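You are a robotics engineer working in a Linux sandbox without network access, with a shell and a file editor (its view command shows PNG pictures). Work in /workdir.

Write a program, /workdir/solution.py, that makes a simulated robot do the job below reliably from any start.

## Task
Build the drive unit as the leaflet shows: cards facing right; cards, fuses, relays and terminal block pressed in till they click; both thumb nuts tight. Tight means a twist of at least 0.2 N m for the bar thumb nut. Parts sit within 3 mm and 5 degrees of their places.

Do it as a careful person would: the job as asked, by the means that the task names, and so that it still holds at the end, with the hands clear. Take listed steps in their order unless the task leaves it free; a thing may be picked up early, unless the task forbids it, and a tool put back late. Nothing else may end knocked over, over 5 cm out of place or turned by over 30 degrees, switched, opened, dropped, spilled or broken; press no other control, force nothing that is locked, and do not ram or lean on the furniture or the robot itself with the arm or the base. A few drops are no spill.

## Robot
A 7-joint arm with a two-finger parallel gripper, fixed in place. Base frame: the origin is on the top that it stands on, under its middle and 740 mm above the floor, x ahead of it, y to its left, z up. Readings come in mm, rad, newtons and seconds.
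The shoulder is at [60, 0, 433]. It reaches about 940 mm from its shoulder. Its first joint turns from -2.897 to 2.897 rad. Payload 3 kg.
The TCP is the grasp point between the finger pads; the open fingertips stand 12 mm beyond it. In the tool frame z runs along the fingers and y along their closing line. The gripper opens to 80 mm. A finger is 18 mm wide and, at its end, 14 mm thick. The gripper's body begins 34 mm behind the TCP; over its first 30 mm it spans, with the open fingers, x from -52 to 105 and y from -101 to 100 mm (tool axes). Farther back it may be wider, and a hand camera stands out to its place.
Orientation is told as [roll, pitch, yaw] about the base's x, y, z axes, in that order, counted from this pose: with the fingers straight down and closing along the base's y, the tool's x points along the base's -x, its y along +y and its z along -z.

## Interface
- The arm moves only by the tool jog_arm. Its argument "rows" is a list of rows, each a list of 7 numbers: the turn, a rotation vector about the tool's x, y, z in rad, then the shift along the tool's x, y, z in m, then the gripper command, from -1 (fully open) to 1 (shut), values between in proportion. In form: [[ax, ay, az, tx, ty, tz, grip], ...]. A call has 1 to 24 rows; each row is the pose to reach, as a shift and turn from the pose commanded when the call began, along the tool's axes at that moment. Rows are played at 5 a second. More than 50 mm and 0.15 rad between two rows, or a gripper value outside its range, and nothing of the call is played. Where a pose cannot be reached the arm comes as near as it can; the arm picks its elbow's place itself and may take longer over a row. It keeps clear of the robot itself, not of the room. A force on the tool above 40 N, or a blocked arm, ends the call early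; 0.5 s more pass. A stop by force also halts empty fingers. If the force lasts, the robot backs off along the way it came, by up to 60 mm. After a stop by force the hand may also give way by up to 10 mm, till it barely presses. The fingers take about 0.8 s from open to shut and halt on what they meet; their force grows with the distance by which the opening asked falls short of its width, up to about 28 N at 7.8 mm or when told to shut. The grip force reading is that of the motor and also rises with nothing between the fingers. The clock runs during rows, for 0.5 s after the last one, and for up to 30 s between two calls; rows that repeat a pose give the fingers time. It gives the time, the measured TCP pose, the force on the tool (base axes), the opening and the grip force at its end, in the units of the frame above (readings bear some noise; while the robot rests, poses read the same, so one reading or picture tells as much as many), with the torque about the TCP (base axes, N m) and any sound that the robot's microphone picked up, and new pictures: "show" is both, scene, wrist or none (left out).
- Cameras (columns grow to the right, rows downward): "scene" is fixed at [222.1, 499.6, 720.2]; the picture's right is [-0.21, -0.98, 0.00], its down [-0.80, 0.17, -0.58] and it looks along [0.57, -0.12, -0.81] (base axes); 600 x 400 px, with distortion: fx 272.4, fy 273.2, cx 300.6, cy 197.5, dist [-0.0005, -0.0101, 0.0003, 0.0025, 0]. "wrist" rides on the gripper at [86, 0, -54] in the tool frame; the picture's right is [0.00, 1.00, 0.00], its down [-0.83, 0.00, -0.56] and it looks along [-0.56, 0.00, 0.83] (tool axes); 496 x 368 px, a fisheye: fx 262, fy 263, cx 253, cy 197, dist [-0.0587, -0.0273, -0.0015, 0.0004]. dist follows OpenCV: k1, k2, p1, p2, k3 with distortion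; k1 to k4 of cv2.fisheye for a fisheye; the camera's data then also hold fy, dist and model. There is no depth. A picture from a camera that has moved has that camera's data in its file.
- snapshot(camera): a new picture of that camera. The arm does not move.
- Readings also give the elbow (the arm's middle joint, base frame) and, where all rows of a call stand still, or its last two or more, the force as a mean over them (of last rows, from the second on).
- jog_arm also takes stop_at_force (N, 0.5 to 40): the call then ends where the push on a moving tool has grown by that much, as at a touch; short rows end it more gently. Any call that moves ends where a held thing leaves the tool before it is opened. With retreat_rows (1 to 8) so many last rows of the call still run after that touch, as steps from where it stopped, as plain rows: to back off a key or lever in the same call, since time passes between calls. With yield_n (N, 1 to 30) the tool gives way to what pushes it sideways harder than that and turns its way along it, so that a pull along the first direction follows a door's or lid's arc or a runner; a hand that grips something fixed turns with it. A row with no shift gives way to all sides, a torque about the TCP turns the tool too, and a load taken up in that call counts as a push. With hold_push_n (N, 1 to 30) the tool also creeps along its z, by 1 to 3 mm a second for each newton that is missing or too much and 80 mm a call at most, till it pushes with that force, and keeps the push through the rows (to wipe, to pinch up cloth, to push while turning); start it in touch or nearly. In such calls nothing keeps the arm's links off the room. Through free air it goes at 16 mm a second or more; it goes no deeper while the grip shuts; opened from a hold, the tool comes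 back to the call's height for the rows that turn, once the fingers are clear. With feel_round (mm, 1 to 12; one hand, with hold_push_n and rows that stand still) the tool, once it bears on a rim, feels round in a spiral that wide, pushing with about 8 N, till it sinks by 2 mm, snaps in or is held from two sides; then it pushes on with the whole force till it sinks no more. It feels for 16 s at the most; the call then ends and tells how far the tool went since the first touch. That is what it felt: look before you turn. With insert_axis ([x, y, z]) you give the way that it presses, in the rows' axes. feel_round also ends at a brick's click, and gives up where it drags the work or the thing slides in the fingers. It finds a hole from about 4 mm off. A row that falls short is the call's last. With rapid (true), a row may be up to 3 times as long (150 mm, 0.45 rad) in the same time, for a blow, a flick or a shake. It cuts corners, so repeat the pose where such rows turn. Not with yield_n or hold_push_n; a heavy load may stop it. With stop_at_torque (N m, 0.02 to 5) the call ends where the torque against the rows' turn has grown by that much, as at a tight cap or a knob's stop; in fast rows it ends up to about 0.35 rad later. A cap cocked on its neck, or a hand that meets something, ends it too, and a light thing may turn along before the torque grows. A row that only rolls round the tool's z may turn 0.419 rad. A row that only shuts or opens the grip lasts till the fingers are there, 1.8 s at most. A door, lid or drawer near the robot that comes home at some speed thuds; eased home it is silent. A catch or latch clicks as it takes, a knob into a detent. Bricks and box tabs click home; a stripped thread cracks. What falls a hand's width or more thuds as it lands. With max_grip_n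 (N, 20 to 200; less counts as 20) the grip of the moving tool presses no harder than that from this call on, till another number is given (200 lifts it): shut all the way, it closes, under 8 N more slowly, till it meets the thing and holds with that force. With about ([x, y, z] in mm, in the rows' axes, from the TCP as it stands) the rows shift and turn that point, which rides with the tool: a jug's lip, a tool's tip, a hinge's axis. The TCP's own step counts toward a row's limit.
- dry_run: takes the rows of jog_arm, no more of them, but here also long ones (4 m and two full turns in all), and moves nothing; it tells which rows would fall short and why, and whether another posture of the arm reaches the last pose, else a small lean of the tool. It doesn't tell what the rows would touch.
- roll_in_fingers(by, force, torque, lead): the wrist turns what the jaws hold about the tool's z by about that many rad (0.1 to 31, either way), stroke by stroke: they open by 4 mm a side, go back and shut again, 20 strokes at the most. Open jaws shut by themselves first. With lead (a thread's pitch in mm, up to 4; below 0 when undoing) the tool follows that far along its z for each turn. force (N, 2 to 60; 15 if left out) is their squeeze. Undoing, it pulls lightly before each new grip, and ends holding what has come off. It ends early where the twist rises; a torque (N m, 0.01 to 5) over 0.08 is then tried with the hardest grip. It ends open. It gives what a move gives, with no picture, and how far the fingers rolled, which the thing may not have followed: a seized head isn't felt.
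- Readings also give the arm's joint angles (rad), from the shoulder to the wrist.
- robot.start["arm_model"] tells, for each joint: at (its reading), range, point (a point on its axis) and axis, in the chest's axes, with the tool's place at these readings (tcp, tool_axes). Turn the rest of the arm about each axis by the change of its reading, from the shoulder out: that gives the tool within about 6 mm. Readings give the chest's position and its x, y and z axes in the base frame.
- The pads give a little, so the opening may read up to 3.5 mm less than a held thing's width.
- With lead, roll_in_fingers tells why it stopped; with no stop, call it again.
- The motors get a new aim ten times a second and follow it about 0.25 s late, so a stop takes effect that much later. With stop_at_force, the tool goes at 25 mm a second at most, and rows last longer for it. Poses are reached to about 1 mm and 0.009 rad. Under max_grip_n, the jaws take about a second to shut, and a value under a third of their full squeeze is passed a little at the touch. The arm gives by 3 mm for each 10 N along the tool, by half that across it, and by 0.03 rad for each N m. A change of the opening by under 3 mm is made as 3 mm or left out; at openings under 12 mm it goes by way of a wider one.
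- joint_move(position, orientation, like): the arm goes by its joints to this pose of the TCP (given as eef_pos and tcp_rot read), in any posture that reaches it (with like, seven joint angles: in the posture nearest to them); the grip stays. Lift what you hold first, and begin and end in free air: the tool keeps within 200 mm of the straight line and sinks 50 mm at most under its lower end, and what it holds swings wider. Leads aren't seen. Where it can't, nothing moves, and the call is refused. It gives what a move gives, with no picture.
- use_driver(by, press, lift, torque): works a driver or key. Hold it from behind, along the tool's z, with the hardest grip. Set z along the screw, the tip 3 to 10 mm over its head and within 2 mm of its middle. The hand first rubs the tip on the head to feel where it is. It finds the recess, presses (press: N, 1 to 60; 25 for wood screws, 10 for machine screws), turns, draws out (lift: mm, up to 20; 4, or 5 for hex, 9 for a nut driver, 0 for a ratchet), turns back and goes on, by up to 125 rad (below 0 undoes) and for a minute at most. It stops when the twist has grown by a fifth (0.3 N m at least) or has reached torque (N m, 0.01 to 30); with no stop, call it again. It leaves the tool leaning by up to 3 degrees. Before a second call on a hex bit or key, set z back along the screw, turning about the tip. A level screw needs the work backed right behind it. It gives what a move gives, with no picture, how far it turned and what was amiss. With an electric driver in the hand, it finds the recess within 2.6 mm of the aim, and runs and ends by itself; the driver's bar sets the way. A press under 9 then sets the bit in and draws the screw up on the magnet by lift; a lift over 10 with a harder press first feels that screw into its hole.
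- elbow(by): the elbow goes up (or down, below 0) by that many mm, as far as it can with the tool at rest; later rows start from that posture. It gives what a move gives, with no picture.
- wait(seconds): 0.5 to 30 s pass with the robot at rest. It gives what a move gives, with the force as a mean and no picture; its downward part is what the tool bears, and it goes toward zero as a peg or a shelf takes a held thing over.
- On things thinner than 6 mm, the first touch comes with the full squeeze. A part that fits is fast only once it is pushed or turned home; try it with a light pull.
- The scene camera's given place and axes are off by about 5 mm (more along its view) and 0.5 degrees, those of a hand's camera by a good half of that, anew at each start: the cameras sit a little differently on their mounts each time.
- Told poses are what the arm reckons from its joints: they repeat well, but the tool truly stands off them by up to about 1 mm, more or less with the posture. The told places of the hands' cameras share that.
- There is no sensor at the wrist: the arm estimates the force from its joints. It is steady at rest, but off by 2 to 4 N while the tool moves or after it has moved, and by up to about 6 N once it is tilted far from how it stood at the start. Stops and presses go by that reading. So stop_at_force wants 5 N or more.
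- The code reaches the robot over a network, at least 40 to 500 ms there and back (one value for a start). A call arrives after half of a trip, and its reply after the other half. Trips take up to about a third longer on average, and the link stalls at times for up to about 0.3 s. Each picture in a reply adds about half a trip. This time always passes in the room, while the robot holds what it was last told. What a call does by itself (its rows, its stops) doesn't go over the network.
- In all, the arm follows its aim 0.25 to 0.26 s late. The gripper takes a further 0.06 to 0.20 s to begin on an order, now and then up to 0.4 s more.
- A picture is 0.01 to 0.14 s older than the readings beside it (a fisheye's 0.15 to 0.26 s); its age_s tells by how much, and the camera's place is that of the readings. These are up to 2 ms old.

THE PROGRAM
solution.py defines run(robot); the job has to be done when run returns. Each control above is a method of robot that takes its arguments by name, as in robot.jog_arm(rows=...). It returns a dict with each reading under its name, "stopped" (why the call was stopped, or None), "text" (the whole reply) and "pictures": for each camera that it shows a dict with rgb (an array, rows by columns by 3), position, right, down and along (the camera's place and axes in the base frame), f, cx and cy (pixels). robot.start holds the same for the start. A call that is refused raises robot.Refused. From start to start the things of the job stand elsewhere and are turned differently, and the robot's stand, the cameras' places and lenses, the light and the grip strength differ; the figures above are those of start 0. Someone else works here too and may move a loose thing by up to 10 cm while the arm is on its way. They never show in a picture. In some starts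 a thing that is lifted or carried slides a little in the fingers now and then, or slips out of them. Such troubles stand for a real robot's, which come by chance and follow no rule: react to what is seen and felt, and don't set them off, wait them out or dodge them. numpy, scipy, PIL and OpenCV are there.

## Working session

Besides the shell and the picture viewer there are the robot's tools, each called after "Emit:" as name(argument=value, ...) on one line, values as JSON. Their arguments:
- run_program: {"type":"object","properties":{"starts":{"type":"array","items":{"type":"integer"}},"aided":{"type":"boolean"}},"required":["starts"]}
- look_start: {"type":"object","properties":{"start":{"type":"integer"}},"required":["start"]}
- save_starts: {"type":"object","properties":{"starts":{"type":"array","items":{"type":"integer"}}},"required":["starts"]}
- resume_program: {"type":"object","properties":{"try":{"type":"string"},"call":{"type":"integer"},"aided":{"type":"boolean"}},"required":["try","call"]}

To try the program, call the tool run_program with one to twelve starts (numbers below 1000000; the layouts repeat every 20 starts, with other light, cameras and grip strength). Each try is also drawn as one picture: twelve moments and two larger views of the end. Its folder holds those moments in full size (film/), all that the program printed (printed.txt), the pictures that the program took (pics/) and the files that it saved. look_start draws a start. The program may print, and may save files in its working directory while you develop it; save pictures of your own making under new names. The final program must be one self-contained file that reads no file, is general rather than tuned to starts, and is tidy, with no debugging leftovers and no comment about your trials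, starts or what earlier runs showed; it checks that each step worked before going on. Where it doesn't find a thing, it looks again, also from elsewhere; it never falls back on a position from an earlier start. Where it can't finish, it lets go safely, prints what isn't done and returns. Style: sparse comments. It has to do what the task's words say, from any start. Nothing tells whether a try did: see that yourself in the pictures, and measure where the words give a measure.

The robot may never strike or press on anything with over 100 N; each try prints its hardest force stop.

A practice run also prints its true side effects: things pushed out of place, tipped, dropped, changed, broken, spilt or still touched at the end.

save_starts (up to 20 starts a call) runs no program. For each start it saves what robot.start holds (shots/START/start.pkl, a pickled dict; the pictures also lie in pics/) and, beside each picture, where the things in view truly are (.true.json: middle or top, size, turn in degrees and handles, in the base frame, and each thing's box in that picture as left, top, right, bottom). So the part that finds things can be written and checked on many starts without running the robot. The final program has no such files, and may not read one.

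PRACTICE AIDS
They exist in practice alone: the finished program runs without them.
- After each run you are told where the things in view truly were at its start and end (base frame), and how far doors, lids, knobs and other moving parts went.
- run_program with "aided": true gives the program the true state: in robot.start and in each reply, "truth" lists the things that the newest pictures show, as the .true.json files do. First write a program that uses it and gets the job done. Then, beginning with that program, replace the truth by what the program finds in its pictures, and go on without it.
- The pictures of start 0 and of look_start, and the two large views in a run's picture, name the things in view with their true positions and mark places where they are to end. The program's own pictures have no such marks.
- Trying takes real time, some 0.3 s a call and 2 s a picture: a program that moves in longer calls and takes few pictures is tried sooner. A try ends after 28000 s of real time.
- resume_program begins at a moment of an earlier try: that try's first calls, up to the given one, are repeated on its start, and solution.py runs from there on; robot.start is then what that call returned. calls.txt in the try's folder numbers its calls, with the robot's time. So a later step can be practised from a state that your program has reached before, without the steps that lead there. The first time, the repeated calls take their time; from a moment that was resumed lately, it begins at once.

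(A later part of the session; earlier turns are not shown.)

Emit:
run_program(starts=[80,81,82,83,84,85,86,87,88,90,92,94], aided=true)

```text
start 80: the program ran to its end; ended at 1546 s after 643 calls; force stops 0; side effects: none; picture: runs/039_start80/film.png
truly, at the start (base frame, mm): smoothing capacitor middle [571.0, 434.0, 32.0], turned 45.0 degrees; cooling fan middle [624.0, 487.0, 33.0], turned 45.0 degrees; card clamp bar middle [576.0, 139.0, 20.0], turned 45.0 degrees; cartridge fuse middle [705.0, 292.0, 21.0], turned 45.0 degrees; cartridge fuse middle [751.0, 338.0, 21.0], turned 45.0 degrees; brake relay middle [659.0, 331.0, 26.0], turned 45.0 degrees; brake relay middle [701.0, 373.0, 26.0], turned 45.0 degrees; terminal block middle [627.0, 391.0, 20.0], turned 45.0 degrees; processor card middle [225.0, 45.0, 44.0], turned 45.0 degrees; axis driver card middle [264.0, 84.0, 44.0], turned 45.0 degrees; axis driver card middle [301.0, 121.0, 44.0], turned 45.0 degrees; axis driver card middle [308.0, -34.0, 44.0], turned 45.0 degrees; axis driver card middle [345.0, 3.0, 44.0], turned 45.0 degrees; axis driver card middle [382.0, 40.0, 44.0], turned 45.0 degrees; bar thumb nut middle [744.0, 416.0, 16.0], turned 45.0 degrees; bar thumb nut middle [698.0, 462.0, 16.0], turned 45.0 degrees
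truly, at the end (base frame, mm): smoothing capacitor middle [525.0, 320.0, 43.0], turned 46.0 degrees; cooling fan middle [559.0, 340.0, 44.0], turned 45.0 degrees; card clamp bar middle [576.0, 139.0, 20.0], turned 45.0 degrees; cartridge fuse middle [454.0, 113.0, 28.0], turned 45.0 degrees; cartridge fuse middle [496.0, 156.0, 28.0], turned 45.0 degrees; brake relay middle [536.0, 195.0, 37.0], turned 45.0 degrees; brake relay middle [567.0, 227.0, 37.0], turned 45.0 degrees; terminal block middle [605.0, 265.0, 31.0], turned 45.0 degrees; processor card middle [290.0, 40.0, 19.0], turned 115.0 degrees; axis driver card middle [422.0, 186.0, 55.0], turned 45.0 degrees; axis driver card middle [461.0, 225.0, 55.0], turned 45.0 degrees; axis driver card middle [442.0, 205.0, 55.0], turned 45.0 degrees; axis driver card middle [480.0, 244.0, 55.0], turned 45.0 degrees; axis driver card middle [408.0, 111.0, 39.0], turned 54.0 degrees; bar thumb nut middle [744.0, 416.0, 16.0], turned 45.0 degrees; bar thumb nut middle [698.0, 462.0, 16.0], turned 45.0 degrees
[68] relay: it is not where it was
[145] DROP 4 terminal block at row 0 of 9 far 0
[145] terminal block: it slipped out of the fingers
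[199] DROP 5 capacitor at row 2 of 9 far 20
[199] capacitor: it slipped out of the fingers
[290] DROP 7 processor card at row 4 of 13 far 63
[290] processor card: it slipped out of the fingers
[302] processor card: there is no way to take it
[315] processor card: there is no way to take it
[318] FAILED 7
[318] axis card: there is no way to take it
[336] axis card: there is no way to take it
[339] FAILED 8
[454] DROP 12 axis card at row 5 of 15 far 84
[454] axis card: it slipped out of the fingers
[475] axis card: there is no way to take it
[488] axis card: there is no way to take it
[491] FAILED 12
solution.py:1647: UserWarning: Gimbal lock detected. Setting third angle to zero since it is not possible to uniquely determine all angles.
  if self.shift_to(part, spot, first):
[507] processor card: it is not where it was
[525] processor card: it is not where it was
[537] processor card: there is no way to take it
[550] processor card: there is no way to take it
[553] FAILED 7
[628] axis card: there is no way to take it
[639] axis card: there is no way to take it
[643] FAILED 12
[643] The drive unit is built.
[643] END real 4943s cpu 1507s

start 81: the program ran to its end; ended at 1770 s after 767 calls; force stops 0; side effects: none; picture: runs/039_start81/film.png
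truly, at the start (base frame, mm): smoothing capacitor middle [571.0, 434.0, 32.0], turned 45.0 degrees; cooling fan middle [624.0, 487.0, 33.0], turned 45.0 degrees; card clamp bar middle [576.0, 139.0, 20.0], turned 45.0 degrees; cartridge fuse middle [705.0, 292.0, 21.0], turned 45.0 degrees; cartridge fuse middle [751.0, 338.0, 21.0], turned 45.0 degrees; brake relay middle [659.0, 331.0, 26.0], turned 45.0 degrees; brake relay middle [701.0, 373.0, 26.0], turned 45.0 degrees; terminal block middle [627.0, 391.0, 20.0], turned 45.0 degrees; processor card middle [225.0, 45.0, 44.0], turned 45.0 degrees; axis driver card middle [264.0, 84.0, 44.0], turned 45.0 degrees; axis driver card middle [301.0, 121.0, 44.0], turned 45.0 degrees; axis driver card middle [308.0, -34.0, 44.0], turned 45.0 degrees; axis driver card middle [345.0, 3.0, 44.0], turned 45.0 degrees; axis driver card middle [382.0, 40.0, 44.0], turned 45.0 degrees; bar thumb nut middle [744.0, 416.0, 16.0], turned 45.0 degrees; bar thumb nut middle [698.0, 462.0, 16.0], turned 45.0 degrees
truly, at the end (base frame, mm): smoothing capacitor middle [601.0, 391.0, 23.0], turned -45.0 degrees; cooling fan middle [559.0, 340.0, 44.0], turned 45.0 degrees; card clamp bar middle [533.0, 145.0, 12.0], turned 45.0 degrees; cartridge fuse middle [454.0, 113.0, 28.0], turned 45.0 degrees; cartridge fuse middle [496.0, 155.0, 28.0], turned 45.0 degrees; brake relay middle [536.0, 196.0, 37.0], turned 45.0 degrees; brake relay middle [567.0, 227.0, 37.0], turned 45.0 degrees; terminal block middle [606.0, 265.0, 31.0], turned 45.0 degrees; processor card middle [190.0, 67.0, 22.0], turned 173.0 degrees; axis driver card middle [423.0, 187.0, 55.0], turned 45.0 degrees; axis driver card middle [461.0, 225.0, 55.0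], turned 45.0 degrees; axis driver card middle [442.0, 206.0, 55.0], turned 45.0 degrees; axis driver card middle [480.0, 244.0, 55.0], turned 45.0 degrees; axis driver card middle [499.0, 263.0, 55.0], turned 45.0 degrees; bar thumb nut middle [744.0, 416.0, 16.0], turned 45.0 degrees; bar thumb nut middle [698.0, 462.0, 16.0], turned 45.0 degrees
[59] fuse: it did not go in
[177] capacitor: it is not where it was
[199] DROP 5 capacitor at row 4 of 8 far 63
[199] capacitor: it slipped out of the fingers
[211] capacitor: there is no way to take it
[222] capacitor: there is no way to take it
[225] FAILED 5
[268] DROP 7 processor card at row 2 of 13 far 21
[268] processor card: it slipped out of the fingers
[304] processor card: it was not found
[324] processor card: it was not found
[328] FAILED 7
[448] DROP 11 axis card at row 4 of 15 far 69
[448] axis card: it slipped out of the fingers
solution.py:1647: UserWarning: Gimbal lock detected. Setting third angle to zero since it is not possible to uniquely determine all angles.
  if self.shift_to(part, spot, first):
[644] capacitor: there is no way to take it
[655] capacitor: there is no way to take it
[658] FAILED 5
[679] processor card: it was not found
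[702] processor card: it was not found
[705] FAILED 7
[717] DROP 13 clamp bar at row 4 of 11 far 65
[717] clamp bar: it slipped out of the fingers
[729] clamp bar: there is no way to take it
[740] clamp bar: there is no way to take it
[743] FAILED 13
[752] clamp bar: there is no way to take it
[763] clamp bar: there is no way to take it
[767] FAILED 13
[767] The drive unit is built.
[767] END real 3987s cpu 704s

start 82: the program ran to its end; ended at 1944 s after 822 calls; force stops 0; side effects: none; picture: runs/039_start82/film.png
truly, at the start (base frame, mm): smoothing capacitor middle [535.0, 469.0, 32.0], turned 45.0 degrees; cooling fan middle [588.0, 522.0, 33.0], turned 45.0 degrees; card clamp bar middle [540.0, 174.0, 20.0], turned 45.0 degrees; cartridge fuse middle [670.0, 328.0, 21.0], turned 45.0 degrees; cartridge fuse middle [716.0, 373.0, 21.0], turned 45.0 degrees; brake relay middle [624.0, 366.0, 26.0], turned 45.0 degrees; brake relay middle [666.0, 409.0, 26.0], turned 45.0 degrees; terminal block middle [592.0, 427.0, 20.0], turned 45.0 degrees; processor card middle [189.0, 81.0, 44.0], turned 45.0 degrees; axis driver card middle [229.0, 120.0, 44.0], turned 45.0 degrees; axis driver card middle [265.0, 157.0, 44.0], turned 45.0 degrees; axis driver card middle [273.0, 2.0, 44.0], turned 45.0 degrees; axis driver card middle [310.0, 38.0, 44.0], turned 45.0 degrees; axis driver card middle [347.0, 75.0, 44.0], turned 45.0 degrees; bar thumb nut middle [708.0, 451.0, 16.0], turned 45.0 degrees; bar thumb nut middle [662.0, 497.0, 16.0], turned 45.0 degrees
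truly, at the end (base frame, mm): smoothing capacitor middle [489.0, 354.0, 43.0], turned 45.0 degrees; cooling fan middle [523.0, 374.0, 44.0], turned 45.0 degrees; card clamp bar middle [413.0, 248.0, 96.0], turned 45.0 degrees; cartridge fuse middle [418.0, 148.0, 28.0], turned 45.0 degrees; cartridge fuse middle [461.0, 190.0, 28.0], turned 45.0 degrees; brake relay middle [500.0, 230.0, 37.0], turned 46.0 degrees; brake relay middle [531.0, 261.0, 37.0], turned 45.0 degrees; terminal block middle [570.0, 299.0, 31.0], turned 45.0 degrees; processor card middle [284.0, 103.0, 18.0], turned 94.0 degrees; axis driver card middle [387.0, 221.0, 55.0], turned 45.0 degrees; axis driver card middle [425.0, 259.0, 55.0], turned 45.0 degrees; axis driver card middle [406.0, 240.0, 55.0], turned 45.0 degrees; axis driver card middle [444.0, 278.0, 56.0], turned 45.0 degrees; axis driver card middle [463.0, 297.0, 55.0], turned 45.0 degrees; bar thumb nut middle [346.0, 180.0, 108.0], turned 23.0 degrees; bar thumb nut middle [662.0, 497.0, 16.0], turned 45.0 degrees
[48] DROP 1 fuse at row 0 of 16 far 0
[48] fuse: it slipped out of the fingers
[241] DROP 7 processor card at row 4 of 13 far 63
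[241] processor card: it slipped out of the fingers
[253] processor card: there is no way to take it
[264] processor card: there is no way to take it
[268] FAILED 7
[313] axis card: there is no way to take it
[338] axis card: there is no way to take it
[341] FAILED 8
[380] axis card: it is not where it was
[520] processor card: there is no way to take it
[533] processor card: there is no way to take it
[536] FAILED 7
[572] DROP 8 axis card at row 4 of 12 far 63
[572] axis card: it slipped out of the fingers
solution.py:1647: UserWarning: Gimbal lock detected. Setting third angle to zero since it is not possible to uniquely determine all angles.
  if self.shift_to(part, spot, first):
[733] DROP 14 thumb nut at row 2 of 23 far 23
[733] thumb nut: it slipped out of the fingers
[822] The drive unit is built.
[822] END real 4381s cpu 704s

start 83: the program ran to its end; ended at 2150 s after 1268 calls; force stops 0; side effects: none; picture: runs/039_start83/film.png
truly, at the start (base frame, mm): smoothing capacitor middle [571.0, 433.0, 32.0], turned 45.0 degrees; cooling fan middle [624.0, 486.0, 33.0], turned 45.0 degrees; card clamp bar middle [576.0, 139.0, 20.0], turned 45.0 degrees; cartridge fuse middle [705.0, 292.0, 21.0], turned 45.0 degrees; cartridge fuse middle [751.0, 338.0, 21.0], turned 45.0 degrees; brake relay middle [659.0, 331.0, 26.0], turned 45.0 degrees; brake relay middle [701.0, 373.0, 26.0], turned 45.0 degrees; terminal block middle [627.0, 391.0, 20.0], turned 45.0 degrees; processor card middle [225.0, 45.0, 44.0], turned 45.0 degrees; axis driver card middle [264.0, 84.0, 44.0], turned 45.0 degrees; axis driver card middle [301.0, 121.0, 44.0], turned 45.0 degrees; axis driver card middle [308.0, -34.0, 44.0], turned 45.0 degrees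; axis driver card middle [345.0, 3.0, 44.0], turned 45.0 degrees; axis driver card middle [382.0, 40.0, 44.0], turned 45.0 degrees; bar thumb nut middle [744.0, 416.0, 16.0], turned 45.0 degrees; bar thumb nut middle [698.0, 462.0, 16.0], turned 45.0 degrees
truly, at the end (base frame, mm): smoothing capacitor middle [525.0, 320.0, 43.0], turned 45.0 degrees; cooling fan middle [559.0, 339.0, 44.0], turned 45.0 degrees; card clamp bar middle [576.0, 139.0, 20.0], turned 45.0 degrees; cartridge fuse middle [454.0, 113.0, 28.0], turned 45.0 degrees; cartridge fuse middle [497.0, 156.0, 28.0], turned 45.0 degrees; brake relay middle [537.0, 195.0, 38.0], turned 45.0 degrees; brake relay middle [568.0, 227.0, 37.0], turned 45.0 degrees; terminal block middle [606.0, 265.0, 31.0], turned 45.0 degrees; processor card middle [402.0, 165.0, 55.0], turned 46.0 degrees; axis driver card middle [423.0, 186.0, 55.0], turned 45.0 degrees; axis driver card middle [461.0, 225.0, 55.0], turned 45.0 degrees; axis driver card middle [442.0, 205.0, 55.0], turned 45.0 degrees; axis driver card middle [309.0, -33.0, 44.0], turned 45.0 degrees; axis driver card middle [502.0, 266.0, 59.0], turned 11.0 degrees; bar thumb nut middle [744.0, 416.0, 16.0], turned 45.0 degrees; bar thumb nut middle [698.0, 462.0, 16.0], turned 45.0 degrees
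[83] DROP 2 relay at row 3 of 11 far 46
[83] relay: it slipped out of the fingers
solution.py:1647: UserWarning: Gimbal lock detected. Setting third angle to zero since it is not possible to uniquely determine all angles.
  if self.shift_to(part, spot, first):
[171] relay: it is not where it was
[276] DROP 4 terminal block at row 3 of 9 far 43
[276] terminal block: it slipped out of the fingers
[422] DROP 8 axis card at row 2 of 12 far 20
[422] axis card: it slipped out of the fingers
[434] axis card: there is no way to take it
[447] axis card: there is no way to take it
[450] FAILED 8
[537] DROP 11 axis card at row 3 of 16 far 42
[537] axis card: it slipped out of the fingers
[597] axis card: it did not go in
[614] axis card: it did not go in
[630] axis card: it did not go in
[685] axis card: it did not go in
[713] axis card: it did not go in
[731] axis card: it did not go in
[775] axis card: it did not go in
[794] axis card: it did not go in
[810] axis card: it did not go in
[833] FAILED 11
[863] axis card: it did not go down
[890] axis card: it is not where it was
[997] axis card: it did not go in
[1028] axis card: it did not go in
[1063] axis card: it did not go in
[1095] axis card: it did not go in
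[1132] axis card: it did not go in
[1161] axis card: it did not go in
[1184] axis card: it did not go in
[1205] axis card: it did not go in
[1226] axis card: it did not go in
[1247] axis card: it did not go in
[1268] FAILED 11
[1268] The drive unit is built.
[1268] END real 4976s cpu 725s

start 84: the program ran to its end; ended at 1420 s after 772 calls; force stops 0; side effects: none; picture: runs/039_start84/film.png
truly, at the start (base frame, mm): smoothing capacitor middle [571.0, 433.0, 32.0], turned 45.0 degrees; cooling fan middle [624.0, 486.0, 33.0], turned 45.0 degrees; card clamp bar middle [576.0, 139.0, 20.0], turned 45.0 degrees; cartridge fuse middle [705.0, 292.0, 21.0], turned 45.0 degrees; cartridge fuse middle [751.0, 338.0, 21.0], turned 45.0 degrees; brake relay middle [659.0, 331.0, 26.0], turned 45.0 degrees; brake relay middle [701.0, 373.0, 26.0], turned 45.0 degrees; terminal block middle [627.0, 391.0, 20.0], turned 45.0 degrees; processor card middle [225.0, 45.0, 44.0], turned 45.0 degrees; axis driver card middle [264.0, 84.0, 44.0], turned 45.0 degrees; axis driver card middle [301.0, 121.0, 44.0], turned 45.0 degrees; axis driver card middle [308.0, -34.0, 44.0], turned 45.0 degrees; axis driver card middle [345.0, 3.0, 44.0], turned 45.0 degrees; axis driver card middle [382.0, 40.0, 44.0], turned 45.0 degrees; bar thumb nut middle [744.0, 416.0, 16.0], turned 45.0 degrees; bar thumb nut middle [698.0, 462.0, 16.0], turned 45.0 degrees
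truly, at the end (base frame, mm): smoothing capacitor middle [525.0, 319.0, 43.0], turned 46.0 degrees; cooling fan middle [559.0, 339.0, 44.0], turned 45.0 degrees; card clamp bar middle [449.0, 212.0, 96.0], turned 45.0 degrees; cartridge fuse middle [455.0, 112.0, 28.0], turned 45.0 degrees; cartridge fuse middle [497.0, 155.0, 28.0], turned 45.0 degrees; brake relay middle [537.0, 195.0, 37.0], turned 45.0 degrees; brake relay middle [568.0, 226.0, 37.0], turned 45.0 degrees; terminal block middle [606.0, 264.0, 31.0], turned 45.0 degrees; processor card middle [402.0, 164.0, 55.0], turned 45.0 degrees; axis driver card middle [423.0, 185.0, 55.0], turned 45.0 degrees; axis driver card middle [461.0, 224.0, 56.0], turned 45.0 degrees; axis driver card middle [442.0, 205.0, 55.0], turned 45.0 degrees; axis driver card middle [480.0, 243.0, 55.0], turned 45.0 degrees; axis driver card middle [499.0, 262.0, 55.0], turned 45.0 degrees; bar thumb nut middle [382.0, 144.0, 108.0], turned 21.0 degrees; bar thumb nut middle [698.0, 462.0, 16.0], turned 45.0 degrees
[18] fuse: the hand touched something
[169] DROP 3 relay at row 0 of 12 far 0
[169] relay: it slipped out of the fingers
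[315] DROP 7 processor card at row 0 of 13 far 0
[315] processor card: it slipped out of the fingers
[527] DROP 12 axis card at row 4 of 15 far 63
[527] axis card: it slipped out of the fingers
solution.py:1647: UserWarning: Gimbal lock detected. Setting third angle to zero since it is not possible to uniquely determine all angles.
  if self.shift_to(part, spot, first):
[680] DROP 14 thumb nut at row 0 of 23 far 0
[680] thumb nut: it slipped out of the fingers
[772] The drive unit is built.
[772] END real 3110s cpu 354s

start 85: the program ran to its end; ended at 1708 s after 809 calls; force stops 0; side effects: none; picture: runs/039_start85/film.png
truly, at the start (base frame, mm): smoothing capacitor middle [710.0, -97.0, 32.0], turned 0.0 degrees; cooling fan middle [785.0, -97.0, 33.0], turned 0.0 degrees; card clamp bar middle [505.0, -309.0, 20.0], turned 0.0 degrees; cartridge fuse middle [705.0, -292.0, 21.0], turned 0.0 degrees; cartridge fuse middle [770.0, -292.0, 21.0], turned 0.0 degrees; brake relay middle [700.0, -232.0, 26.0], turned 0.0 degrees; brake relay middle [760.0, -232.0, 26.0], turned 0.0 degrees; terminal block middle [720.0, -167.0, 20.0], turned 0.0 degrees; processor card middle [191.0, -127.0, 44.0], turned 0.0 degrees; axis driver card middle [246.0, -127.0, 44.0], turned 0.0 degrees; axis driver card middle [298.0, -127.0, 44.0], turned 0.0 degrees; axis driver card middle [194.0, -242.0, 44.0], turned 0.0 degrees; axis driver card middle [246.0, -242.0, 44.0], turned 0.0 degrees; axis driver card middle [298.0, -242.0, 44.0], turned 0.0 degrees; bar thumb nut middle [820.0, -232.0, 16.0], turned 0.0 degrees; bar thumb nut middle [820.0, -167.0, 16.0], turned 0.0 degrees
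truly, at the end (base frame, mm): smoothing capacitor middle [597.0, -146.0, 43.0], turned 0.0 degrees; cooling fan middle [635.0, -155.0, 44.0], turned 0.0 degrees; card clamp bar middle [468.0, -167.0, 96.0], turned -1.0 degrees; cartridge fuse middle [401.0, -241.0, 28.0], turned 0.0 degrees; cartridge fuse middle [461.0, -241.0, 28.0], turned 0.0 degrees; brake relay middle [729.0, -231.0, 19.0], turned -176.0 degrees; brake relay middle [561.0, -241.0, 37.0], turned 0.0 degrees; terminal block middle [615.0, -241.0, 31.0], turned 0.0 degrees; processor card middle [400.0, -167.0, 55.0], turned 0.0 degrees; axis driver card middle [430.0, -167.0, 55.0], turned 0.0 degrees; axis driver card middle [484.0, -167.0, 55.0], turned 0.0 degrees; axis driver card middle [458.0, -167.0, 55.0], turned 0.0 degrees; axis driver card middle [511.0, -167.0, 55.0], turned 0.0 degrees; axis driver card middle [538.0, -167.0, 55.0], turned 0.0 degrees; bar thumb nut middle [372.0, -166.0, 108.0], turned -144.0 degrees; bar thumb nut middle [820.0, -167.0, 16.0], turned 0.0 degrees
[79] DROP 2 relay at row 2 of 11 far 23
[79] relay: it slipped out of the fingers
[91] relay: there is no way to take it
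[102] relay: there is no way to take it
[105] FAILED 2
[280] DROP 8 axis card at row 2 of 12 far 21
[280] axis card: it slipped out of the fingers
[292] axis card: there is no way to take it
[303] axis card: there is no way to take it
[307] FAILED 8
[427] DROP 12 axis card at row 4 of 15 far 63
[427] axis card: it slipped out of the fingers
solution.py:1647: UserWarning: Gimbal lock detected. Setting third angle to zero since it is not possible to uniquely determine all angles.
  if self.shift_to(part, spot, first):
[544] relay: there is no way to take it
[555] relay: there is no way to take it
[558] FAILED 2
[700] DROP 14 thumb nut at row 5 of 23 far 91
[700] thumb nut: it slipped out of the fingers
[809] The drive unit is built.
[809] END real 4637s cpu 872s

start 86: the program ran to its end; ended at 1888 s after 980 calls; force stops 0; side effects: none; picture: runs/039_start86/film.png
truly, at the start (base frame, mm): smoothing capacitor middle [571.0, 434.0, 32.0], turned 45.0 degrees; cooling fan middle [624.0, 487.0, 33.0], turned 45.0 degrees; card clamp bar middle [576.0, 139.0, 20.0], turned 45.0 degrees; cartridge fuse middle [705.0, 292.0, 21.0], turned 45.0 degrees; cartridge fuse middle [751.0, 338.0, 21.0], turned 45.0 degrees; brake relay middle [659.0, 331.0, 26.0], turned 45.0 degrees; brake relay middle [701.0, 373.0, 26.0], turned 45.0 degrees; terminal block middle [627.0, 391.0, 20.0], turned 45.0 degrees; processor card middle [225.0, 45.0, 44.0], turned 45.0 degrees; axis driver card middle [264.0, 84.0, 44.0], turned 45.0 degrees; axis driver card middle [301.0, 121.0, 44.0], turned 45.0 degrees; axis driver card middle [308.0, -34.0, 44.0], turned 45.0 degrees; axis driver card middle [345.0, 3.0, 44.0], turned 45.0 degrees; axis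 driver card middle [382.0, 40.0, 44.0], turned 45.0 degrees; bar thumb nut middle [744.0, 416.0, 16.0], turned 45.0 degrees; bar thumb nut middle [698.0, 462.0, 16.0], turned 45.0 degrees
truly, at the end (base frame, mm): smoothing capacitor middle [525.0, 319.0, 43.0], turned 46.0 degrees; cooling fan middle [560.0, 340.0, 44.0], turned 45.0 degrees; card clamp bar middle [576.0, 139.0, 20.0], turned 45.0 degrees; cartridge fuse middle [454.0, 113.0, 28.0], turned 45.0 degrees; cartridge fuse middle [496.0, 155.0, 28.0], turned 45.0 degrees; brake relay middle [537.0, 195.0, 37.0], turned 45.0 degrees; brake relay middle [568.0, 227.0, 37.0], turned 45.0 degrees; terminal block middle [606.0, 265.0, 31.0], turned 45.0 degrees; processor card middle [402.0, 165.0, 55.0], turned 45.0 degrees; axis driver card middle [423.0, 186.0, 55.0], turned 45.0 degrees; axis driver card middle [461.0, 224.0, 55.0], turned 45.0 degrees; axis driver card middle [442.0, 205.0, 56.0], turned 45.0 degrees; axis driver card middle [480.0, 244.0, 55.0], turned 45.0 degrees; axis driver card middle [499.0, 262.0, 55.0], turned 45.0 degrees; bar thumb nut middle [744.0, 416.0, 16.0], turned 45.0 degrees; bar thumb nut middle [698.0, 462.0, 16.0], turned 45.0 degrees
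[23] DROP 0 fuse at row 4 of 16 far 88
[23] fuse: it slipped out of the fingers
[247] DROP 6 fan at row 2 of 11 far 20
[247] fan: it slipped out of the fingers
[351] DROP 8 axis card at row 3 of 12 far 41
[351] axis card: it slipped out of the fingers
[435] axis card: it is not where it was
solution.py:1647: UserWarning: Gimbal lock detected. Setting third angle to zero since it is not possible to uniquely determine all angles.
  if self.shift_to(part, spot, first):
[716] axis card: it did not go down
[787] FAILED 10
[837] DROP 12 axis card at row 3 of 14 far 45
[837] axis card: it slipped out of the fingers
[980] The drive unit is built.
[980] END real 4043s cpu 495s

start 87: the program ran to its end; ended at 818 s after 403 calls; force stops 0; side effects: none; picture: runs/039_start87/film.png
truly, at the start (base frame, mm): smoothing capacitor middle [571.0, 433.0, 32.0], turned 45.0 degrees; cooling fan middle [624.0, 486.0, 33.0], turned 45.0 degrees; card clamp bar middle [576.0, 139.0, 20.0], turned 45.0 degrees; cartridge fuse middle [705.0, 292.0, 21.0], turned 45.0 degrees; cartridge fuse middle [751.0, 338.0, 21.0], turned 45.0 degrees; brake relay middle [659.0, 331.0, 26.0], turned 45.0 degrees; brake relay middle [701.0, 373.0, 26.0], turned 45.0 degrees; terminal block middle [627.0, 391.0, 20.0], turned 45.0 degrees; processor card middle [225.0, 45.0, 44.0], turned 45.0 degrees; axis driver card middle [264.0, 84.0, 44.0], turned 45.0 degrees; axis driver card middle [301.0, 121.0, 44.0], turned 45.0 degrees; axis driver card middle [308.0, -34.0, 44.0], turned 45.0 degrees; axis driver card middle [345.0, 3.0, 44.0], turned 45.0 degrees; axis driver card middle [382.0, 40.0, 44.0], turned 45.0 degrees; bar thumb nut middle [744.0, 416.0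, 16.0], turned 45.0 degrees; bar thumb nut middle [698.0, 462.0, 16.0], turned 45.0 degrees
truly, at the end (base frame, mm): smoothing capacitor middle [525.0, 320.0, 43.0], turned 45.0 degrees; cooling fan middle [559.0, 340.0, 44.0], turned 45.0 degrees; card clamp bar middle [576.0, 139.0, 20.0], turned 45.0 degrees; cartridge fuse middle [454.0, 113.0, 28.0], turned 45.0 degrees; cartridge fuse middle [496.0, 155.0, 28.0], turned 45.0 degrees; brake relay middle [536.0, 195.0, 37.0], turned 46.0 degrees; brake relay middle [567.0, 226.0, 37.0], turned 45.0 degrees; terminal block middle [606.0, 265.0, 31.0], turned 45.0 degrees; processor card middle [401.0, 165.0, 55.0], turned 45.0 degrees; axis driver card middle [286.0, 95.0, 38.0], turned 45.0 degrees; axis driver card middle [301.0, 121.0, 44.0], turned 45.0 degrees; axis driver card middle [309.0, -34.0, 44.0], turned 45.0 degrees; axis driver card middle [345.0, 3.0, 44.0], turned 45.0 degrees; axis driver card middle [382.0, 40.0, 44.0], turned 45.0 degrees; bar thumb nut middle [744.0, 416.0, 16.0], turned 45.0 degrees; bar thumb nut middle [698.0, 462.0, 16.0], turned 45.0 degrees
[54] DROP 1 fuse at row 2 of 16 far 45
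[54] fuse: it slipped out of the fingers
[133] DROP 3 relay at row 2 of 12 far 22
[133] relay: it slipped out of the fingers
[177] terminal block: it is not where it was
[295] DROP 7 processor card at row 2 of 13 far 21
[295] processor card: it slipped out of the fingers
[351] DROP 8 axis card at row 2 of 12 far 21
[351] axis card: it slipped out of the fingers
[363] axis card: there is no way to take it
[376] axis card: there is no way to take it
[379] FAILED 8
[388] axis card: there is no way to take it
[399] axis card: there is no way to take it
[403] FAILED 8
[403] The drive unit is built.
[403] END real 3115s cpu 603s

start 88: the program ran to its end; ended at 1112 s after 513 calls; force stops 0; side effects: none; picture: runs/039_start88/film.png
truly, at the start (base frame, mm): smoothing capacitor middle [571.0, 434.0, 32.0], turned 45.0 degrees; cooling fan middle [624.0, 487.0, 33.0], turned 45.0 degrees; card clamp bar middle [576.0, 139.0, 20.0], turned 45.0 degrees; cartridge fuse middle [705.0, 292.0, 21.0], turned 45.0 degrees; cartridge fuse middle [751.0, 338.0, 21.0], turned 45.0 degrees; brake relay middle [659.0, 331.0, 26.0], turned 45.0 degrees; brake relay middle [701.0, 373.0, 26.0], turned 45.0 degrees; terminal block middle [627.0, 391.0, 20.0], turned 45.0 degrees; processor card middle [225.0, 45.0, 44.0], turned 45.0 degrees; axis driver card middle [264.0, 84.0, 44.0], turned 45.0 degrees; axis driver card middle [301.0, 121.0, 44.0], turned 45.0 degrees; axis driver card middle [308.0, -34.0, 44.0], turned 45.0 degrees; axis driver card middle [345.0, 3.0, 44.0], turned 45.0 degrees; axis driver card middle [382.0, 40.0, 44.0], turned 45.0 degrees; bar thumb nut middle [744.0, 416.0, 16.0], turned 45.0 degrees; bar thumb nut middle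 [698.0, 462.0, 16.0], turned 45.0 degrees
truly, at the end (base frame, mm): smoothing capacitor middle [525.0, 320.0, 43.0], turned 47.0 degrees; cooling fan middle [559.0, 340.0, 44.0], turned 45.0 degrees; card clamp bar middle [576.0, 139.0, 20.0], turned 45.0 degrees; cartridge fuse middle [453.0, 112.0, 28.0], turned 45.0 degrees; cartridge fuse middle [497.0, 156.0, 28.0], turned 45.0 degrees; brake relay middle [536.0, 195.0, 37.0], turned 45.0 degrees; brake relay middle [568.0, 226.0, 37.0], turned 45.0 degrees; terminal block middle [606.0, 265.0, 31.0], turned 45.0 degrees; processor card middle [402.0, 165.0, 55.0], turned 45.0 degrees; axis driver card middle [423.0, 186.0, 55.0], turned 45.0 degrees; axis driver card middle [353.0, 160.0, 39.0], turned 31.0 degrees; axis driver card middle [442.0, 205.0, 55.0], turned 45.0 degrees; axis driver card middle [382.0, 78.0, 34.0], turned -129.0 degrees; axis driver card middle [381.0, 39.0, 44.0], turned 45.0 degrees; bar thumb nut middle [744.0, 416.0, 16.0], turned 45.0 degrees; bar thumb nut middle [698.0, 462.0, 16.0], turned 45.0 degrees
[24] DROP 0 fuse at row 2 of 16 far 44
[24] fuse: it slipped out of the fingers
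[76] DROP 1 fuse at row 1 of 16 far 22
[76] fuse: it slipped out of the fingers
[210] capacitor: it is not where it was
[399] DROP 10 axis card at row 4 of 12 far 64
[399] axis card: it slipped out of the fingers
[411] axis card: there is no way to take it
[422] axis card: there is no way to take it
[426] FAILED 10
[438] DROP 11 axis card at row 5 of 15 far 91
[438] axis card: it slipped out of the fingers
[450] axis card: there is no way to take it
[461] axis card: there is no way to take it
[465] FAILED 11
[474] axis card: there is no way to take it
[485] axis card: there is no way to take it
[489] FAILED 10
[498] axis card: there is no way to take it
[509] axis card: there is no way to take it
[513] FAILED 11
[513] The drive unit is built.
[513] END real 4264s cpu 986s

start 90: the program ran to its end; ended at 2549 s after 1111 calls; force stops 0; side effects: none; picture: runs/039_start90/film.png
truly, at the start (base frame, mm): smoothing capacitor middle [535.0, 469.0, 32.0], turned 45.0 degrees; cooling fan middle [588.0, 522.0, 33.0], turned 45.0 degrees; card clamp bar middle [540.0, 174.0, 20.0], turned 45.0 degrees; cartridge fuse middle [670.0, 328.0, 21.0], turned 45.0 degrees; cartridge fuse middle [716.0, 373.0, 21.0], turned 45.0 degrees; brake relay middle [624.0, 366.0, 26.0], turned 45.0 degrees; brake relay middle [666.0, 409.0, 26.0], turned 45.0 degrees; terminal block middle [592.0, 427.0, 20.0], turned 45.0 degrees; processor card middle [189.0, 81.0, 44.0], turned 45.0 degrees; axis driver card middle [229.0, 120.0, 44.0], turned 45.0 degrees; axis driver card middle [265.0, 157.0, 44.0], turned 45.0 degrees; axis driver card middle [273.0, 2.0, 44.0], turned 45.0 degrees; axis driver card middle [310.0, 38.0, 44.0], turned 45.0 degrees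; axis driver card middle [347.0, 75.0, 44.0], turned 45.0 degrees; bar thumb nut middle [708.0, 451.0, 16.0], turned 45.0 degrees; bar thumb nut middle [662.0, 497.0, 16.0], turned 45.0 degrees
truly, at the end (base frame, mm): smoothing capacitor middle [490.0, 354.0, 43.0], turned 44.0 degrees; cooling fan middle [524.0, 375.0, 44.0], turned 45.0 degrees; card clamp bar middle [516.0, 189.0, 12.0], turned 45.0 degrees; cartridge fuse middle [418.0, 148.0, 28.0], turned 45.0 degrees; cartridge fuse middle [461.0, 190.0, 28.0], turned 45.0 degrees; brake relay middle [501.0, 230.0, 37.0], turned 45.0 degrees; brake relay middle [532.0, 261.0, 37.0], turned 45.0 degrees; terminal block middle [570.0, 300.0, 31.0], turned 45.0 degrees; processor card middle [366.0, 200.0, 55.0], turned 45.0 degrees; axis driver card middle [387.0, 221.0, 55.0], turned 45.0 degrees; axis driver card middle [425.0, 260.0, 55.0], turned 45.0 degrees; axis driver card middle [406.0, 241.0, 55.0], turned 45.0 degrees; axis driver card middle [444.0, 279.0, 55.0], turned 45.0 degrees; axis driver card middle [223.0, 114.0, 44.0], turned -135.0 degrees; bar thumb nut middle [346.0, 180.0, 108.0], turned 44.0 degrees; bar thumb nut middle [663.0, 497.0, 16.0], turned 45.0 degrees
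[262] axis card: it slipped out of the fingers
[368] axis card: it slipped out of the fingers
[392] DROP 10 axis card at row 0 of 34 far 0
[392] axis card: it slipped out of the fingers
[512] DROP 12 axis card at row 4 of 15 far 63
[512] axis card: it slipped out of the fingers
[524] axis card: there is no way to take it
solution.py:1647: UserWarning: Gimbal lock detected. Setting third angle to zero since it is not possible to uniquely determine all angles.
  if self.shift_to(part, spot, first):
[578] axis card: it did not go down
[618] axis card: it is not where it was
[635] axis card: it is not where it was
[641] FAILED 12
[676] axis card: it is not where it was
[691] axis card: it slipped out of the fingers
[866] axis card: it is not where it was
[874] axis card: it is not where it was
[929] FAILED 12
[941] DROP 13 clamp bar at row 2 of 11 far 33
[941] clamp bar: it slipped out of the fingers
[953] clamp bar: there is no way to take it
[964] clamp bar: there is no way to take it
[968] FAILED 13
[977] clamp bar: there is no way to take it
[988] clamp bar: there is no way to take it
[991] FAILED 13
[1001] thumb nut: it slipped out of the fingers
[1028] DROP 14 thumb nut at row 3 of 23 far 45
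[1028] thumb nut: it slipped out of the fingers
[1111] The drive unit is built.
[1111] END real 5479s cpu 1043s

start 92: the program ran to its end; ended at 1214 s after 550 calls; force stops 0; side effects: none; picture: runs/039_start92/film.png
truly, at the start (base frame, mm): smoothing capacitor middle [606.0, 398.0, 32.0], turned 45.0 degrees; cooling fan middle [659.0, 451.0, 33.0], turned 45.0 degrees; card clamp bar middle [611.0, 103.0, 20.0], turned 45.0 degrees; cartridge fuse middle [740.0, 257.0, 21.0], turned 45.0 degrees; cartridge fuse middle [786.0, 303.0, 21.0], turned 45.0 degrees; brake relay middle [694.0, 296.0, 26.0], turned 45.0 degrees; brake relay middle [737.0, 338.0, 26.0], turned 45.0 degrees; terminal block middle [662.0, 356.0, 20.0], turned 45.0 degrees; processor card middle [260.0, 10.0, 44.0], turned 45.0 degrees; axis driver card middle [299.0, 49.0, 44.0], turned 45.0 degrees; axis driver card middle [336.0, 86.0, 44.0], turned 45.0 degrees; axis driver card middle [344.0, -69.0, 44.0], turned 45.0 degrees; axis driver card middle [381.0, -32.0, 44.0], turned 45.0 degrees; axis driver card middle [417.0, 5.0, 44.0], turned 45.0 degrees; bar thumb nut middle [779.0, 381.0, 16.0], turned 45.0 degrees; bar thumb nut middle [733.0, 427.0, 16.0], turned 45.0 degrees
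truly, at the end (base frame, mm): smoothing capacitor middle [561.0, 284.0, 43.0], turned 45.0 degrees; cooling fan middle [595.0, 304.0, 44.0], turned 46.0 degrees; card clamp bar middle [611.0, 103.0, 20.0], turned 45.0 degrees; cartridge fuse middle [489.0, 77.0, 28.0], turned 45.0 degrees; cartridge fuse middle [532.0, 120.0, 28.0], turned 45.0 degrees; brake relay middle [572.0, 160.0, 37.0], turned 45.0 degrees; brake relay middle [603.0, 191.0, 37.0], turned 45.0 degrees; terminal block middle [641.0, 229.0, 31.0], turned 44.0 degrees; processor card middle [437.0, 130.0, 55.0], turned 45.0 degrees; axis driver card middle [361.0, 127.0, 19.0], turned 39.0 degrees; axis driver card middle [496.0, 189.0, 55.0], turned 45.0 degrees; axis driver card middle [477.0, 170.0, 55.0], turned 45.0 degrees; axis driver card middle [515.0, 208.0, 55.0], turned 45.0 degrees; axis driver card middle [418.0, 5.0, 44.0], turned 45.0 degrees; bar thumb nut middle [780.0, 381.0, 16.0], turned 45.0 degrees; bar thumb nut middle [734.0, 427.0, 16.0], turned 45.0 degrees
[77] DROP 2 relay at row 2 of 11 far 23
[77] relay: it slipped out of the fingers
[159] DROP 4 terminal block at row 0 of 9 far 0
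[159] terminal block: it slipped out of the fingers
[311] DROP 8 axis card at row 5 of 12 far 83
[311] axis card: it slipped out of the fingers
[323] axis card: there is no way to take it
[334] axis card: there is no way to take it
[338] FAILED 8
[424] DROP 11 axis card at row 2 of 15 far 23
[424] axis card: it slipped out of the fingers
solution.py:1647: UserWarning: Gimbal lock detected. Setting third angle to zero since it is not possible to uniquely determine all angles.
  if self.shift_to(part, spot, first):
[488] axis card: the hand touched something
[517] axis card: the hand touched something
[523] axis card: a pose was out of reach
[526] axis card: a pose was out of reach
[529] axis card: a pose was out of reach
[535] axis card: a pose was out of reach
[538] axis card: a pose was out of reach
[541] axis card: a pose was out of reach
[544] axis card: a pose was out of reach
[550] FAILED 8
[550] The drive unit is built.
[550] END real 2995s cpu 439s

start 94: the program ran to its end; ended at 1320 s after 644 calls; force stops 0; side effects: none; picture: runs/039_start94/film.png
truly, at the start (base frame, mm): smoothing capacitor middle [710.0, -97.0, 32.0], turned 0.0 degrees; cooling fan middle [785.0, -97.0, 33.0], turned 0.0 degrees; card clamp bar middle [505.0, -309.0, 20.0], turned 0.0 degrees; cartridge fuse middle [705.0, -292.0, 21.0], turned 0.0 degrees; cartridge fuse middle [770.0, -292.0, 21.0], turned 0.0 degrees; brake relay middle [700.0, -232.0, 26.0], turned 0.0 degrees; brake relay middle [760.0, -232.0, 26.0], turned 0.0 degrees; terminal block middle [720.0, -167.0, 20.0], turned 0.0 degrees; processor card middle [191.0, -127.0, 44.0], turned 0.0 degrees; axis driver card middle [246.0, -127.0, 44.0], turned 0.0 degrees; axis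 driver card middle [298.0, -127.0, 44.0], turned 0.0 degrees; axis driver card middle [194.0, -242.0, 44.0], turned 0.0 degrees; axis driver card middle [246.0, -242.0, 44.0], turned 0.0 degrees; axis driver card middle [298.0, -242.0, 44.0], turned 0.0 degrees; bar thumb nut middle [820.0, -232.0, 16.0], turned 0.0 degrees; bar thumb nut middle [820.0, -167.0, 16.0], turned 0.0 degrees
truly, at the end (base frame, mm): smoothing capacitor middle [598.0, -146.0, 43.0], turned 1.0 degrees; cooling fan middle [635.0, -156.0, 44.0], turned 0.0 degrees; card clamp bar middle [505.0, -309.0, 20.0], turned 0.0 degrees; cartridge fuse middle [401.0, -242.0, 28.0], turned 0.0 degrees; cartridge fuse middle [461.0, -242.0, 28.0], turned 0.0 degrees; brake relay middle [517.0, -242.0, 37.0], turned 0.0 degrees; brake relay middle [561.0, -241.0, 37.0], turned 1.0 degrees; terminal block middle [615.0, -242.0, 31.0], turned 0.0 degrees; processor card middle [400.0, -168.0, 55.0], turned 0.0 degrees; axis driver card middle [430.0, -168.0, 55.0], turned 0.0 degrees; axis driver card middle [484.0, -168.0, 55.0], turned 0.0 degrees; axis driver card middle [457.0, -168.0, 55.0], turned 0.0 degrees; axis driver card middle [511.0, -168.0, 55.0], turned 0.0 degrees; axis driver card middle [538.0, -168.0, 55.0], turned 0.0 degrees; bar thumb nut middle [820.0, -233.0, 16.0], turned 0.0 degrees; bar thumb nut middle [820.0, -168.0, 16.0], turned 0.0 degrees
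[23] DROP 0 fuse at row 3 of 16 far 66
[23] fuse: it slipped out of the fingers
[116] relay: it is not where it was
[235] DROP 5 capacitor at row 2 of 9 far 20
[235] capacitor: it slipped out of the fingers
[362] DROP 8 axis card at row 0 of 12 far 0
[362] axis card: it slipped out of the fingers
[537] DROP 12 axis card at row 5 of 15 far 83
[537] axis card: it slipped out of the fingers
solution.py:1647: UserWarning: Gimbal lock detected. Setting third angle to zero since it is not possible to uniquely determine all angles.
  if self.shift_to(part, spot, first):
[644] The drive unit is built.
[644] END real 2973s cpu 357s
```

```bash
cd /workdir/dev; cat q46.py; cat q51.py; cat q53.py; cat q47.py; cat off.py
```

```text
"""failed recoveries of a run: first 'no way' per part, with the last close view"""
from off import *
import glob,re,sys
cases=[]
for run in sorted(glob.glob('../runs/033*')):
    seen=set(); n=0; k=None
    for l in open(run+'/log.txt'):
        m=re.match(r'=== part (\d+)',l)
        if m: k=int(m[1])
        m=re.match(r'(\d+) \d+s ',l)
        if m: n=int(m[1])
        if 'no way to take' in l and k not in seen:
            seen.add(k); cases.append((os.path.basename(run),k,n))
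pickle.dump(cases,open('stuck.pkl','wb'))
ims=[]
for i,(run,k,n) in enumerate(cases):
    f=[f for f in sorted(glob.glob(f'../runs/{run}/v*.pkl')) if int(f[-8:-4])<=n][-1]
    j=job_at(run,n+1); p=j.parts[k]; v,T=rec(f); T[2+k].carrier=T[0]; T[2+k].local=p.local
    print(i,run[4:],k,p.name[:5],n,apply(p.local,p.middle).round(),'up',p.local[:3,2],'x',p.local[:3,0])
    im=show(v,T,2,around(v,T[2+k],95,80)); cv2.putText(im,str(i),(5,25),0,.9,(255,0,0),2); ims.append(im)
ims+=[ims[0]*0]*(-len(ims)%4)
save('q46',np.vstack([np.hstack(ims[r:r+4]) for r in range(0,12,4)])); save('q46b',np.vstack([np.hstack(ims[r:r+4]) for r in range(12,len(ims),4)]))
"""top views of stuck cases and free runs"""
from off import *
import sys
cases=pickle.load(open('stuck.pkl','rb')); ims=[]
for i,(run,k,n) in enumerate(cases):
    if sys.argv[1:] and str(i) not in sys.argv[1:]: continue
    j=job_at(run,n+1); p=j.parts[k]; p.lost=False; B=inv(j.board.pose); relief=j.relief(p)
    points=apply(p.pose,np.vstack([surface(p)[0],p.hull]))
    runs=[relief.free_run(points,(j.board.pose@at(yaw=a))[:3,0]) for a in np.arange(16)*np.pi/8]
    print(i,np.array(runs))
    H=relief.heights; im=cv2.applyColorMap(np.uint8(np.clip(np.sqrt(H.clip(0))*24,0,255)),cv2.COLORMAP_TURBO)[...,::-1].copy()
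    c=apply(p.local,p.middle)[:2]+(560,380); x0,y0=(c-(125,125)).astype(int)
    im=cv2.resize(im[y0:y0+250,x0:x0+250],None,fx=1.5,fy=1.5,interpolation=cv2.INTER_NEAREST)
    for s in p.solids:
        q=(apply(relief.to_cells@p.pose,s.hull)[:,:2]-(x0,y0))*1.5; cv2.polylines(im,[cv2.convexHull(q.astype(np.int32))],True,(255,255,255),1)
    im=im[::-1].copy(); cv2.putText(im,str(i),(5,25),0,.9,(255,0,0),2); ims.append(im)
ims+=[ims[0]*0]*(-len(ims)%4)
save('q51',np.vstack([np.hstack(ims[r:r+4]) for r in range(0,len(ims),4)]))
"""ideal play-out of the recovery plans for the stuck cases"""
from off import *
import sys,warnings; warnings.simplefilter("ignore")
cases=pickle.load(open(os.environ.get('CASES','stuck.pkl'),'rb'))
def euler(g): return f"{Rotation.from_matrix((g.pose@inv(DOWN))[:3,:3]).as_euler('ZXY',degrees=True).round()} {g.pose[:3,3].round(1)} w{g.width}"
def play(j,p):
    out=[]
    def pick(part,g): out.append(f'pick {part.name[:5]} {euler(g)}'); j.grasp=g; part.hand_to(j.arm)
    def set_down(part,spot): out.append(f'down {apply(spot,part.middle).round()} up {spot[:3,2].round(1)} x {spot[:3,0].round(1)}'); part.carrier,part.local=j.board,spot
    def shove(part):
        for way,length in j.shoves(part)[:25]:
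            if j.pusher(part,way,length) is not None:
                out.append(f'shove {(inv(j.board.pose)[:3,:3]@way*length).round()}'); part.pose=frame(way*length)@part.pose; return True
    j.pick,j.set_down,j.shove=pick,set_down,shove
    for _ in range(6):
        try: j.fetch(p)
        except Trouble: return out+['STUCK']
        if p.carrier is j.arm: return out+['OK']
    return out+['LOOP']
if __name__=='__main__':
  for i,(run,k,n) in enumerate(cases):
    if sys.argv[1:] and str(i) not in sys.argv[1:]: continue
    j=job_at(run,n+1); p=j.parts[k]; p.lost=False; t=time.time()
    print(i,run[4:],p.name[:5],apply(p.local,p.middle).round(),*play(j,p),f'{time.time()-t:.0f}s',sep=' | ',flush=True)
"""whole views with overlay: run n n n"""
from lib import *
import sys,glob
ims=[]
for a in sys.argv[1:]:
    s,n=a.split(':'); run=glob.glob(f'/workdir/runs/{s.replace("_","_start")}')[0]
    f=[f for f in sorted(glob.glob(run+'/v*.pkl')) if int(f[-8:-4])>=int(n)][0]; v,T=rec(f)
    lost=[fl[0] for fl in load(f)['state']['flags']]; T=T[:2]+[t for t,l in zip(T[2:],lost) if not l]
    im=cv2.resize(show(v,T,2),(760,564),interpolation=cv2.INTER_AREA); cv2.putText(im,f'{s}:{f[-8:-4]}',(5,25),0,.7,(255,0,0),2); ims.append(im)
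ims+=[ims[0]*0]*(len(ims)%2)
save('q47',np.vstack([np.hstack(ims[r:r+2]) for r in range(0,len(ims),2)]))
from lib import *
class FakeRobot:
    Refused=RuntimeError
    def __init__(s,start): s.start=start
def job_at(run,n):
    """a Job with the beliefs of a run after call n; nothing moves"""
    j=Job(FakeRobot(pickle.load(open(f'/workdir/runs/{run}/start.pkl','rb'))))
    f=open(f'/workdir/runs/{run}/states.pkl','rb')
    with contextlib.suppress(EOFError):
        while True:
            st=pickle.load(f)
            if st['n']>n: break
    j.mount=st['mount']
    for t,(c,l) in zip(j.things,st['things']): t.carrier,t.local=(None if c is None else j.arm if c=='arm' else j.things[c]),l
    for p,fl in zip(j.parts,st['flags']): p.lost,p.leaning,p.blocked=fl
    j.arm.jaws=lambda o:None; j.arm.can_follow=lambda w:True
    return j
```

```bash
cd /workdir/dev; export OMP_NUM_THREADS=1 OPENBLAS_NUM_THREADS=1; cp stuck.pkl stuck33.pkl; sed -i 's/runs\/033\*/runs\/039*/' q46.py; python3 q46.py 2>&1 | cut -c1-130; python3 q51.py | cut -c1-100; ls -t /tmp/*.png /workdir/dev/*.png /workdir/*.png /workdir/dev/*/*.png 2>/dev/null | head -3
```

```text
0 start80 7 proce 302 [-262.   20.   29.] up [ 0.84 -0.52 -0.15] x [ 0.14  0.48 -0.87]
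1 start80 8 axis  318 [-258.   58.   44.] up [0.04 0.   1.  ] x [ 1.    0.   -0.04]
2 start80 12 axis  475 [-137.  -25.   39.] up [0.56 0.08 0.83] x [ 0.82  0.13 -0.56]
3 start81 5 capac 211 [196.  36.  24.] up [ 1. -0. -0.] x [-0. -0. -1.]
4 start81 13 clamp 729 [-26. -89.  12.] up [ 0. -0.  1.] x [ 1.  0. -0.]
5 start82 7 proce 253 [-236.   42.   84.] up [0.99 0.12 0.1 ] x [ 0.1   0.01 -1.  ]
6 start82 8 axis  313 [-258.   62.   44.] up [0.04 0.   1.  ] x [ 1.   -0.01 -0.04]
7 start83 8 axis  434 [-225.   58.   48.] up [ 0.36  0.92 -0.15] x [ 0.93 -0.36  0.05]
8 start85 2 relay 91 [226. -45.  19.] up [ 1.    0.05 -0.  ] x [-0. -0. -1.]
9 start85 8 axis  292 [-249.   46.   25.] up [-0.93  0.01  0.37] x [ 0.37 -0.    0.93]
10 start87 8 axis  363 [-232.   58.   31.] up [ 0.47 -0.06  0.88] x [ 0.88  0.05 -0.47]
11 start88 10 axis  411 [-134.   46.   34.] up [ 0.86 -0.3   0.42] x [ 0.44  0.02 -0.9 ]
12 start88 11 axis  450 [-174.  -31.    9.] up [ 0.94  0.09 -0.33] x [-0.33  0.03 -0.94]
13 start90 12 axis  524 [-137.  -42.   38.] up [0.61 0.19 0.77] x [ 0.73  0.24 -0.64]
14 start90 13 clamp 953 [ -7. -96.  11.] up [-0. -0.  1.] x [1.   0.01 0.  ]
15 start92 8 axis  323 [-162.   52.   18.] up [ 0.98 -0.04  0.17] x [ 0.17 -0.03 -0.99]
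0 [ 0  0  0  0  0  9  3 21 27 36 24 24 30 21  6  0]
1 [33 36 48  3 81  3 63 48  0  0  0  3  0  3  0  0]
2 [  3   0   0   0   9  15  21  54  45  45  57 123 123  15   6   6]
3 [ 81  54  72 117 108 117  30  24  21  24  30  60 120 123 114  87]
4 [99  0  0  0  0  0  0  0  3 24 12  9  9  9 15 24]
5 [ 72 123 123 123 114 123 123 123 123 123 123 123 123 123 123  66]
6 [0 0 0 0 6 0 3 0 0 0 0 0 3 0 0 0]
7 [ 0  0  0  0 75 45 24 24 24 30 51 48  0  0  0  0]
8 [ 0  0  0  0 42 42 57 63 57 63 54 42 36  0  0  0]
9 [ 0  0  0  0 78 30 15 12  9 12 15 33 42  0  0  0]
10 [ 0  0  0  0 72 18  9  6  6  6  9 15 72  0  0  0]
11 [ 0  0  0  6 24 84  9 33  6  6  6  0  0  0  0  0]
12 [ 9  3 15  3  9  0  0  0  0  0  0  0  0  3  3  3]
13 [  3   3   3   9  15  30  81  45  39  36  48 123 123  33   6   3]
14 [ 75  12   6   3   3   3   6  12 123   9   3   0   0   0   3   6]
15 [3 3 3 6 6 0 0 0 0 0 0 0 6 6 3 3]
```

```bash
cd /workdir/dev; grep -n "def save" -A4 vis.py; find /workdir /tmp -name "q51*.png" -newer stuck33.pkl -o -name "q46*.png" -newer stuck33.pkl 2>/dev/null
```

```text
30:def save(name, rgb): cv2.imwrite(f'/workdir/pics/{name}.png', np.ascontiguousarray(rgb[..., ::-1]))
31-def load(f): return pickle.load(open(f, 'rb'))
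32-def loadpng(f):
33-    p = json.load(open(f[:-4] + '.json')); p['rgb'] = cv2.imread(f)[..., ::-1].copy()
34-    for k in ('position','right','down','along','dist'): p[k]=np.array(p[k],float)
/workdir/pics/q46.png
/workdir/pics/q51.png
/workdir/pics/q46b.png
```

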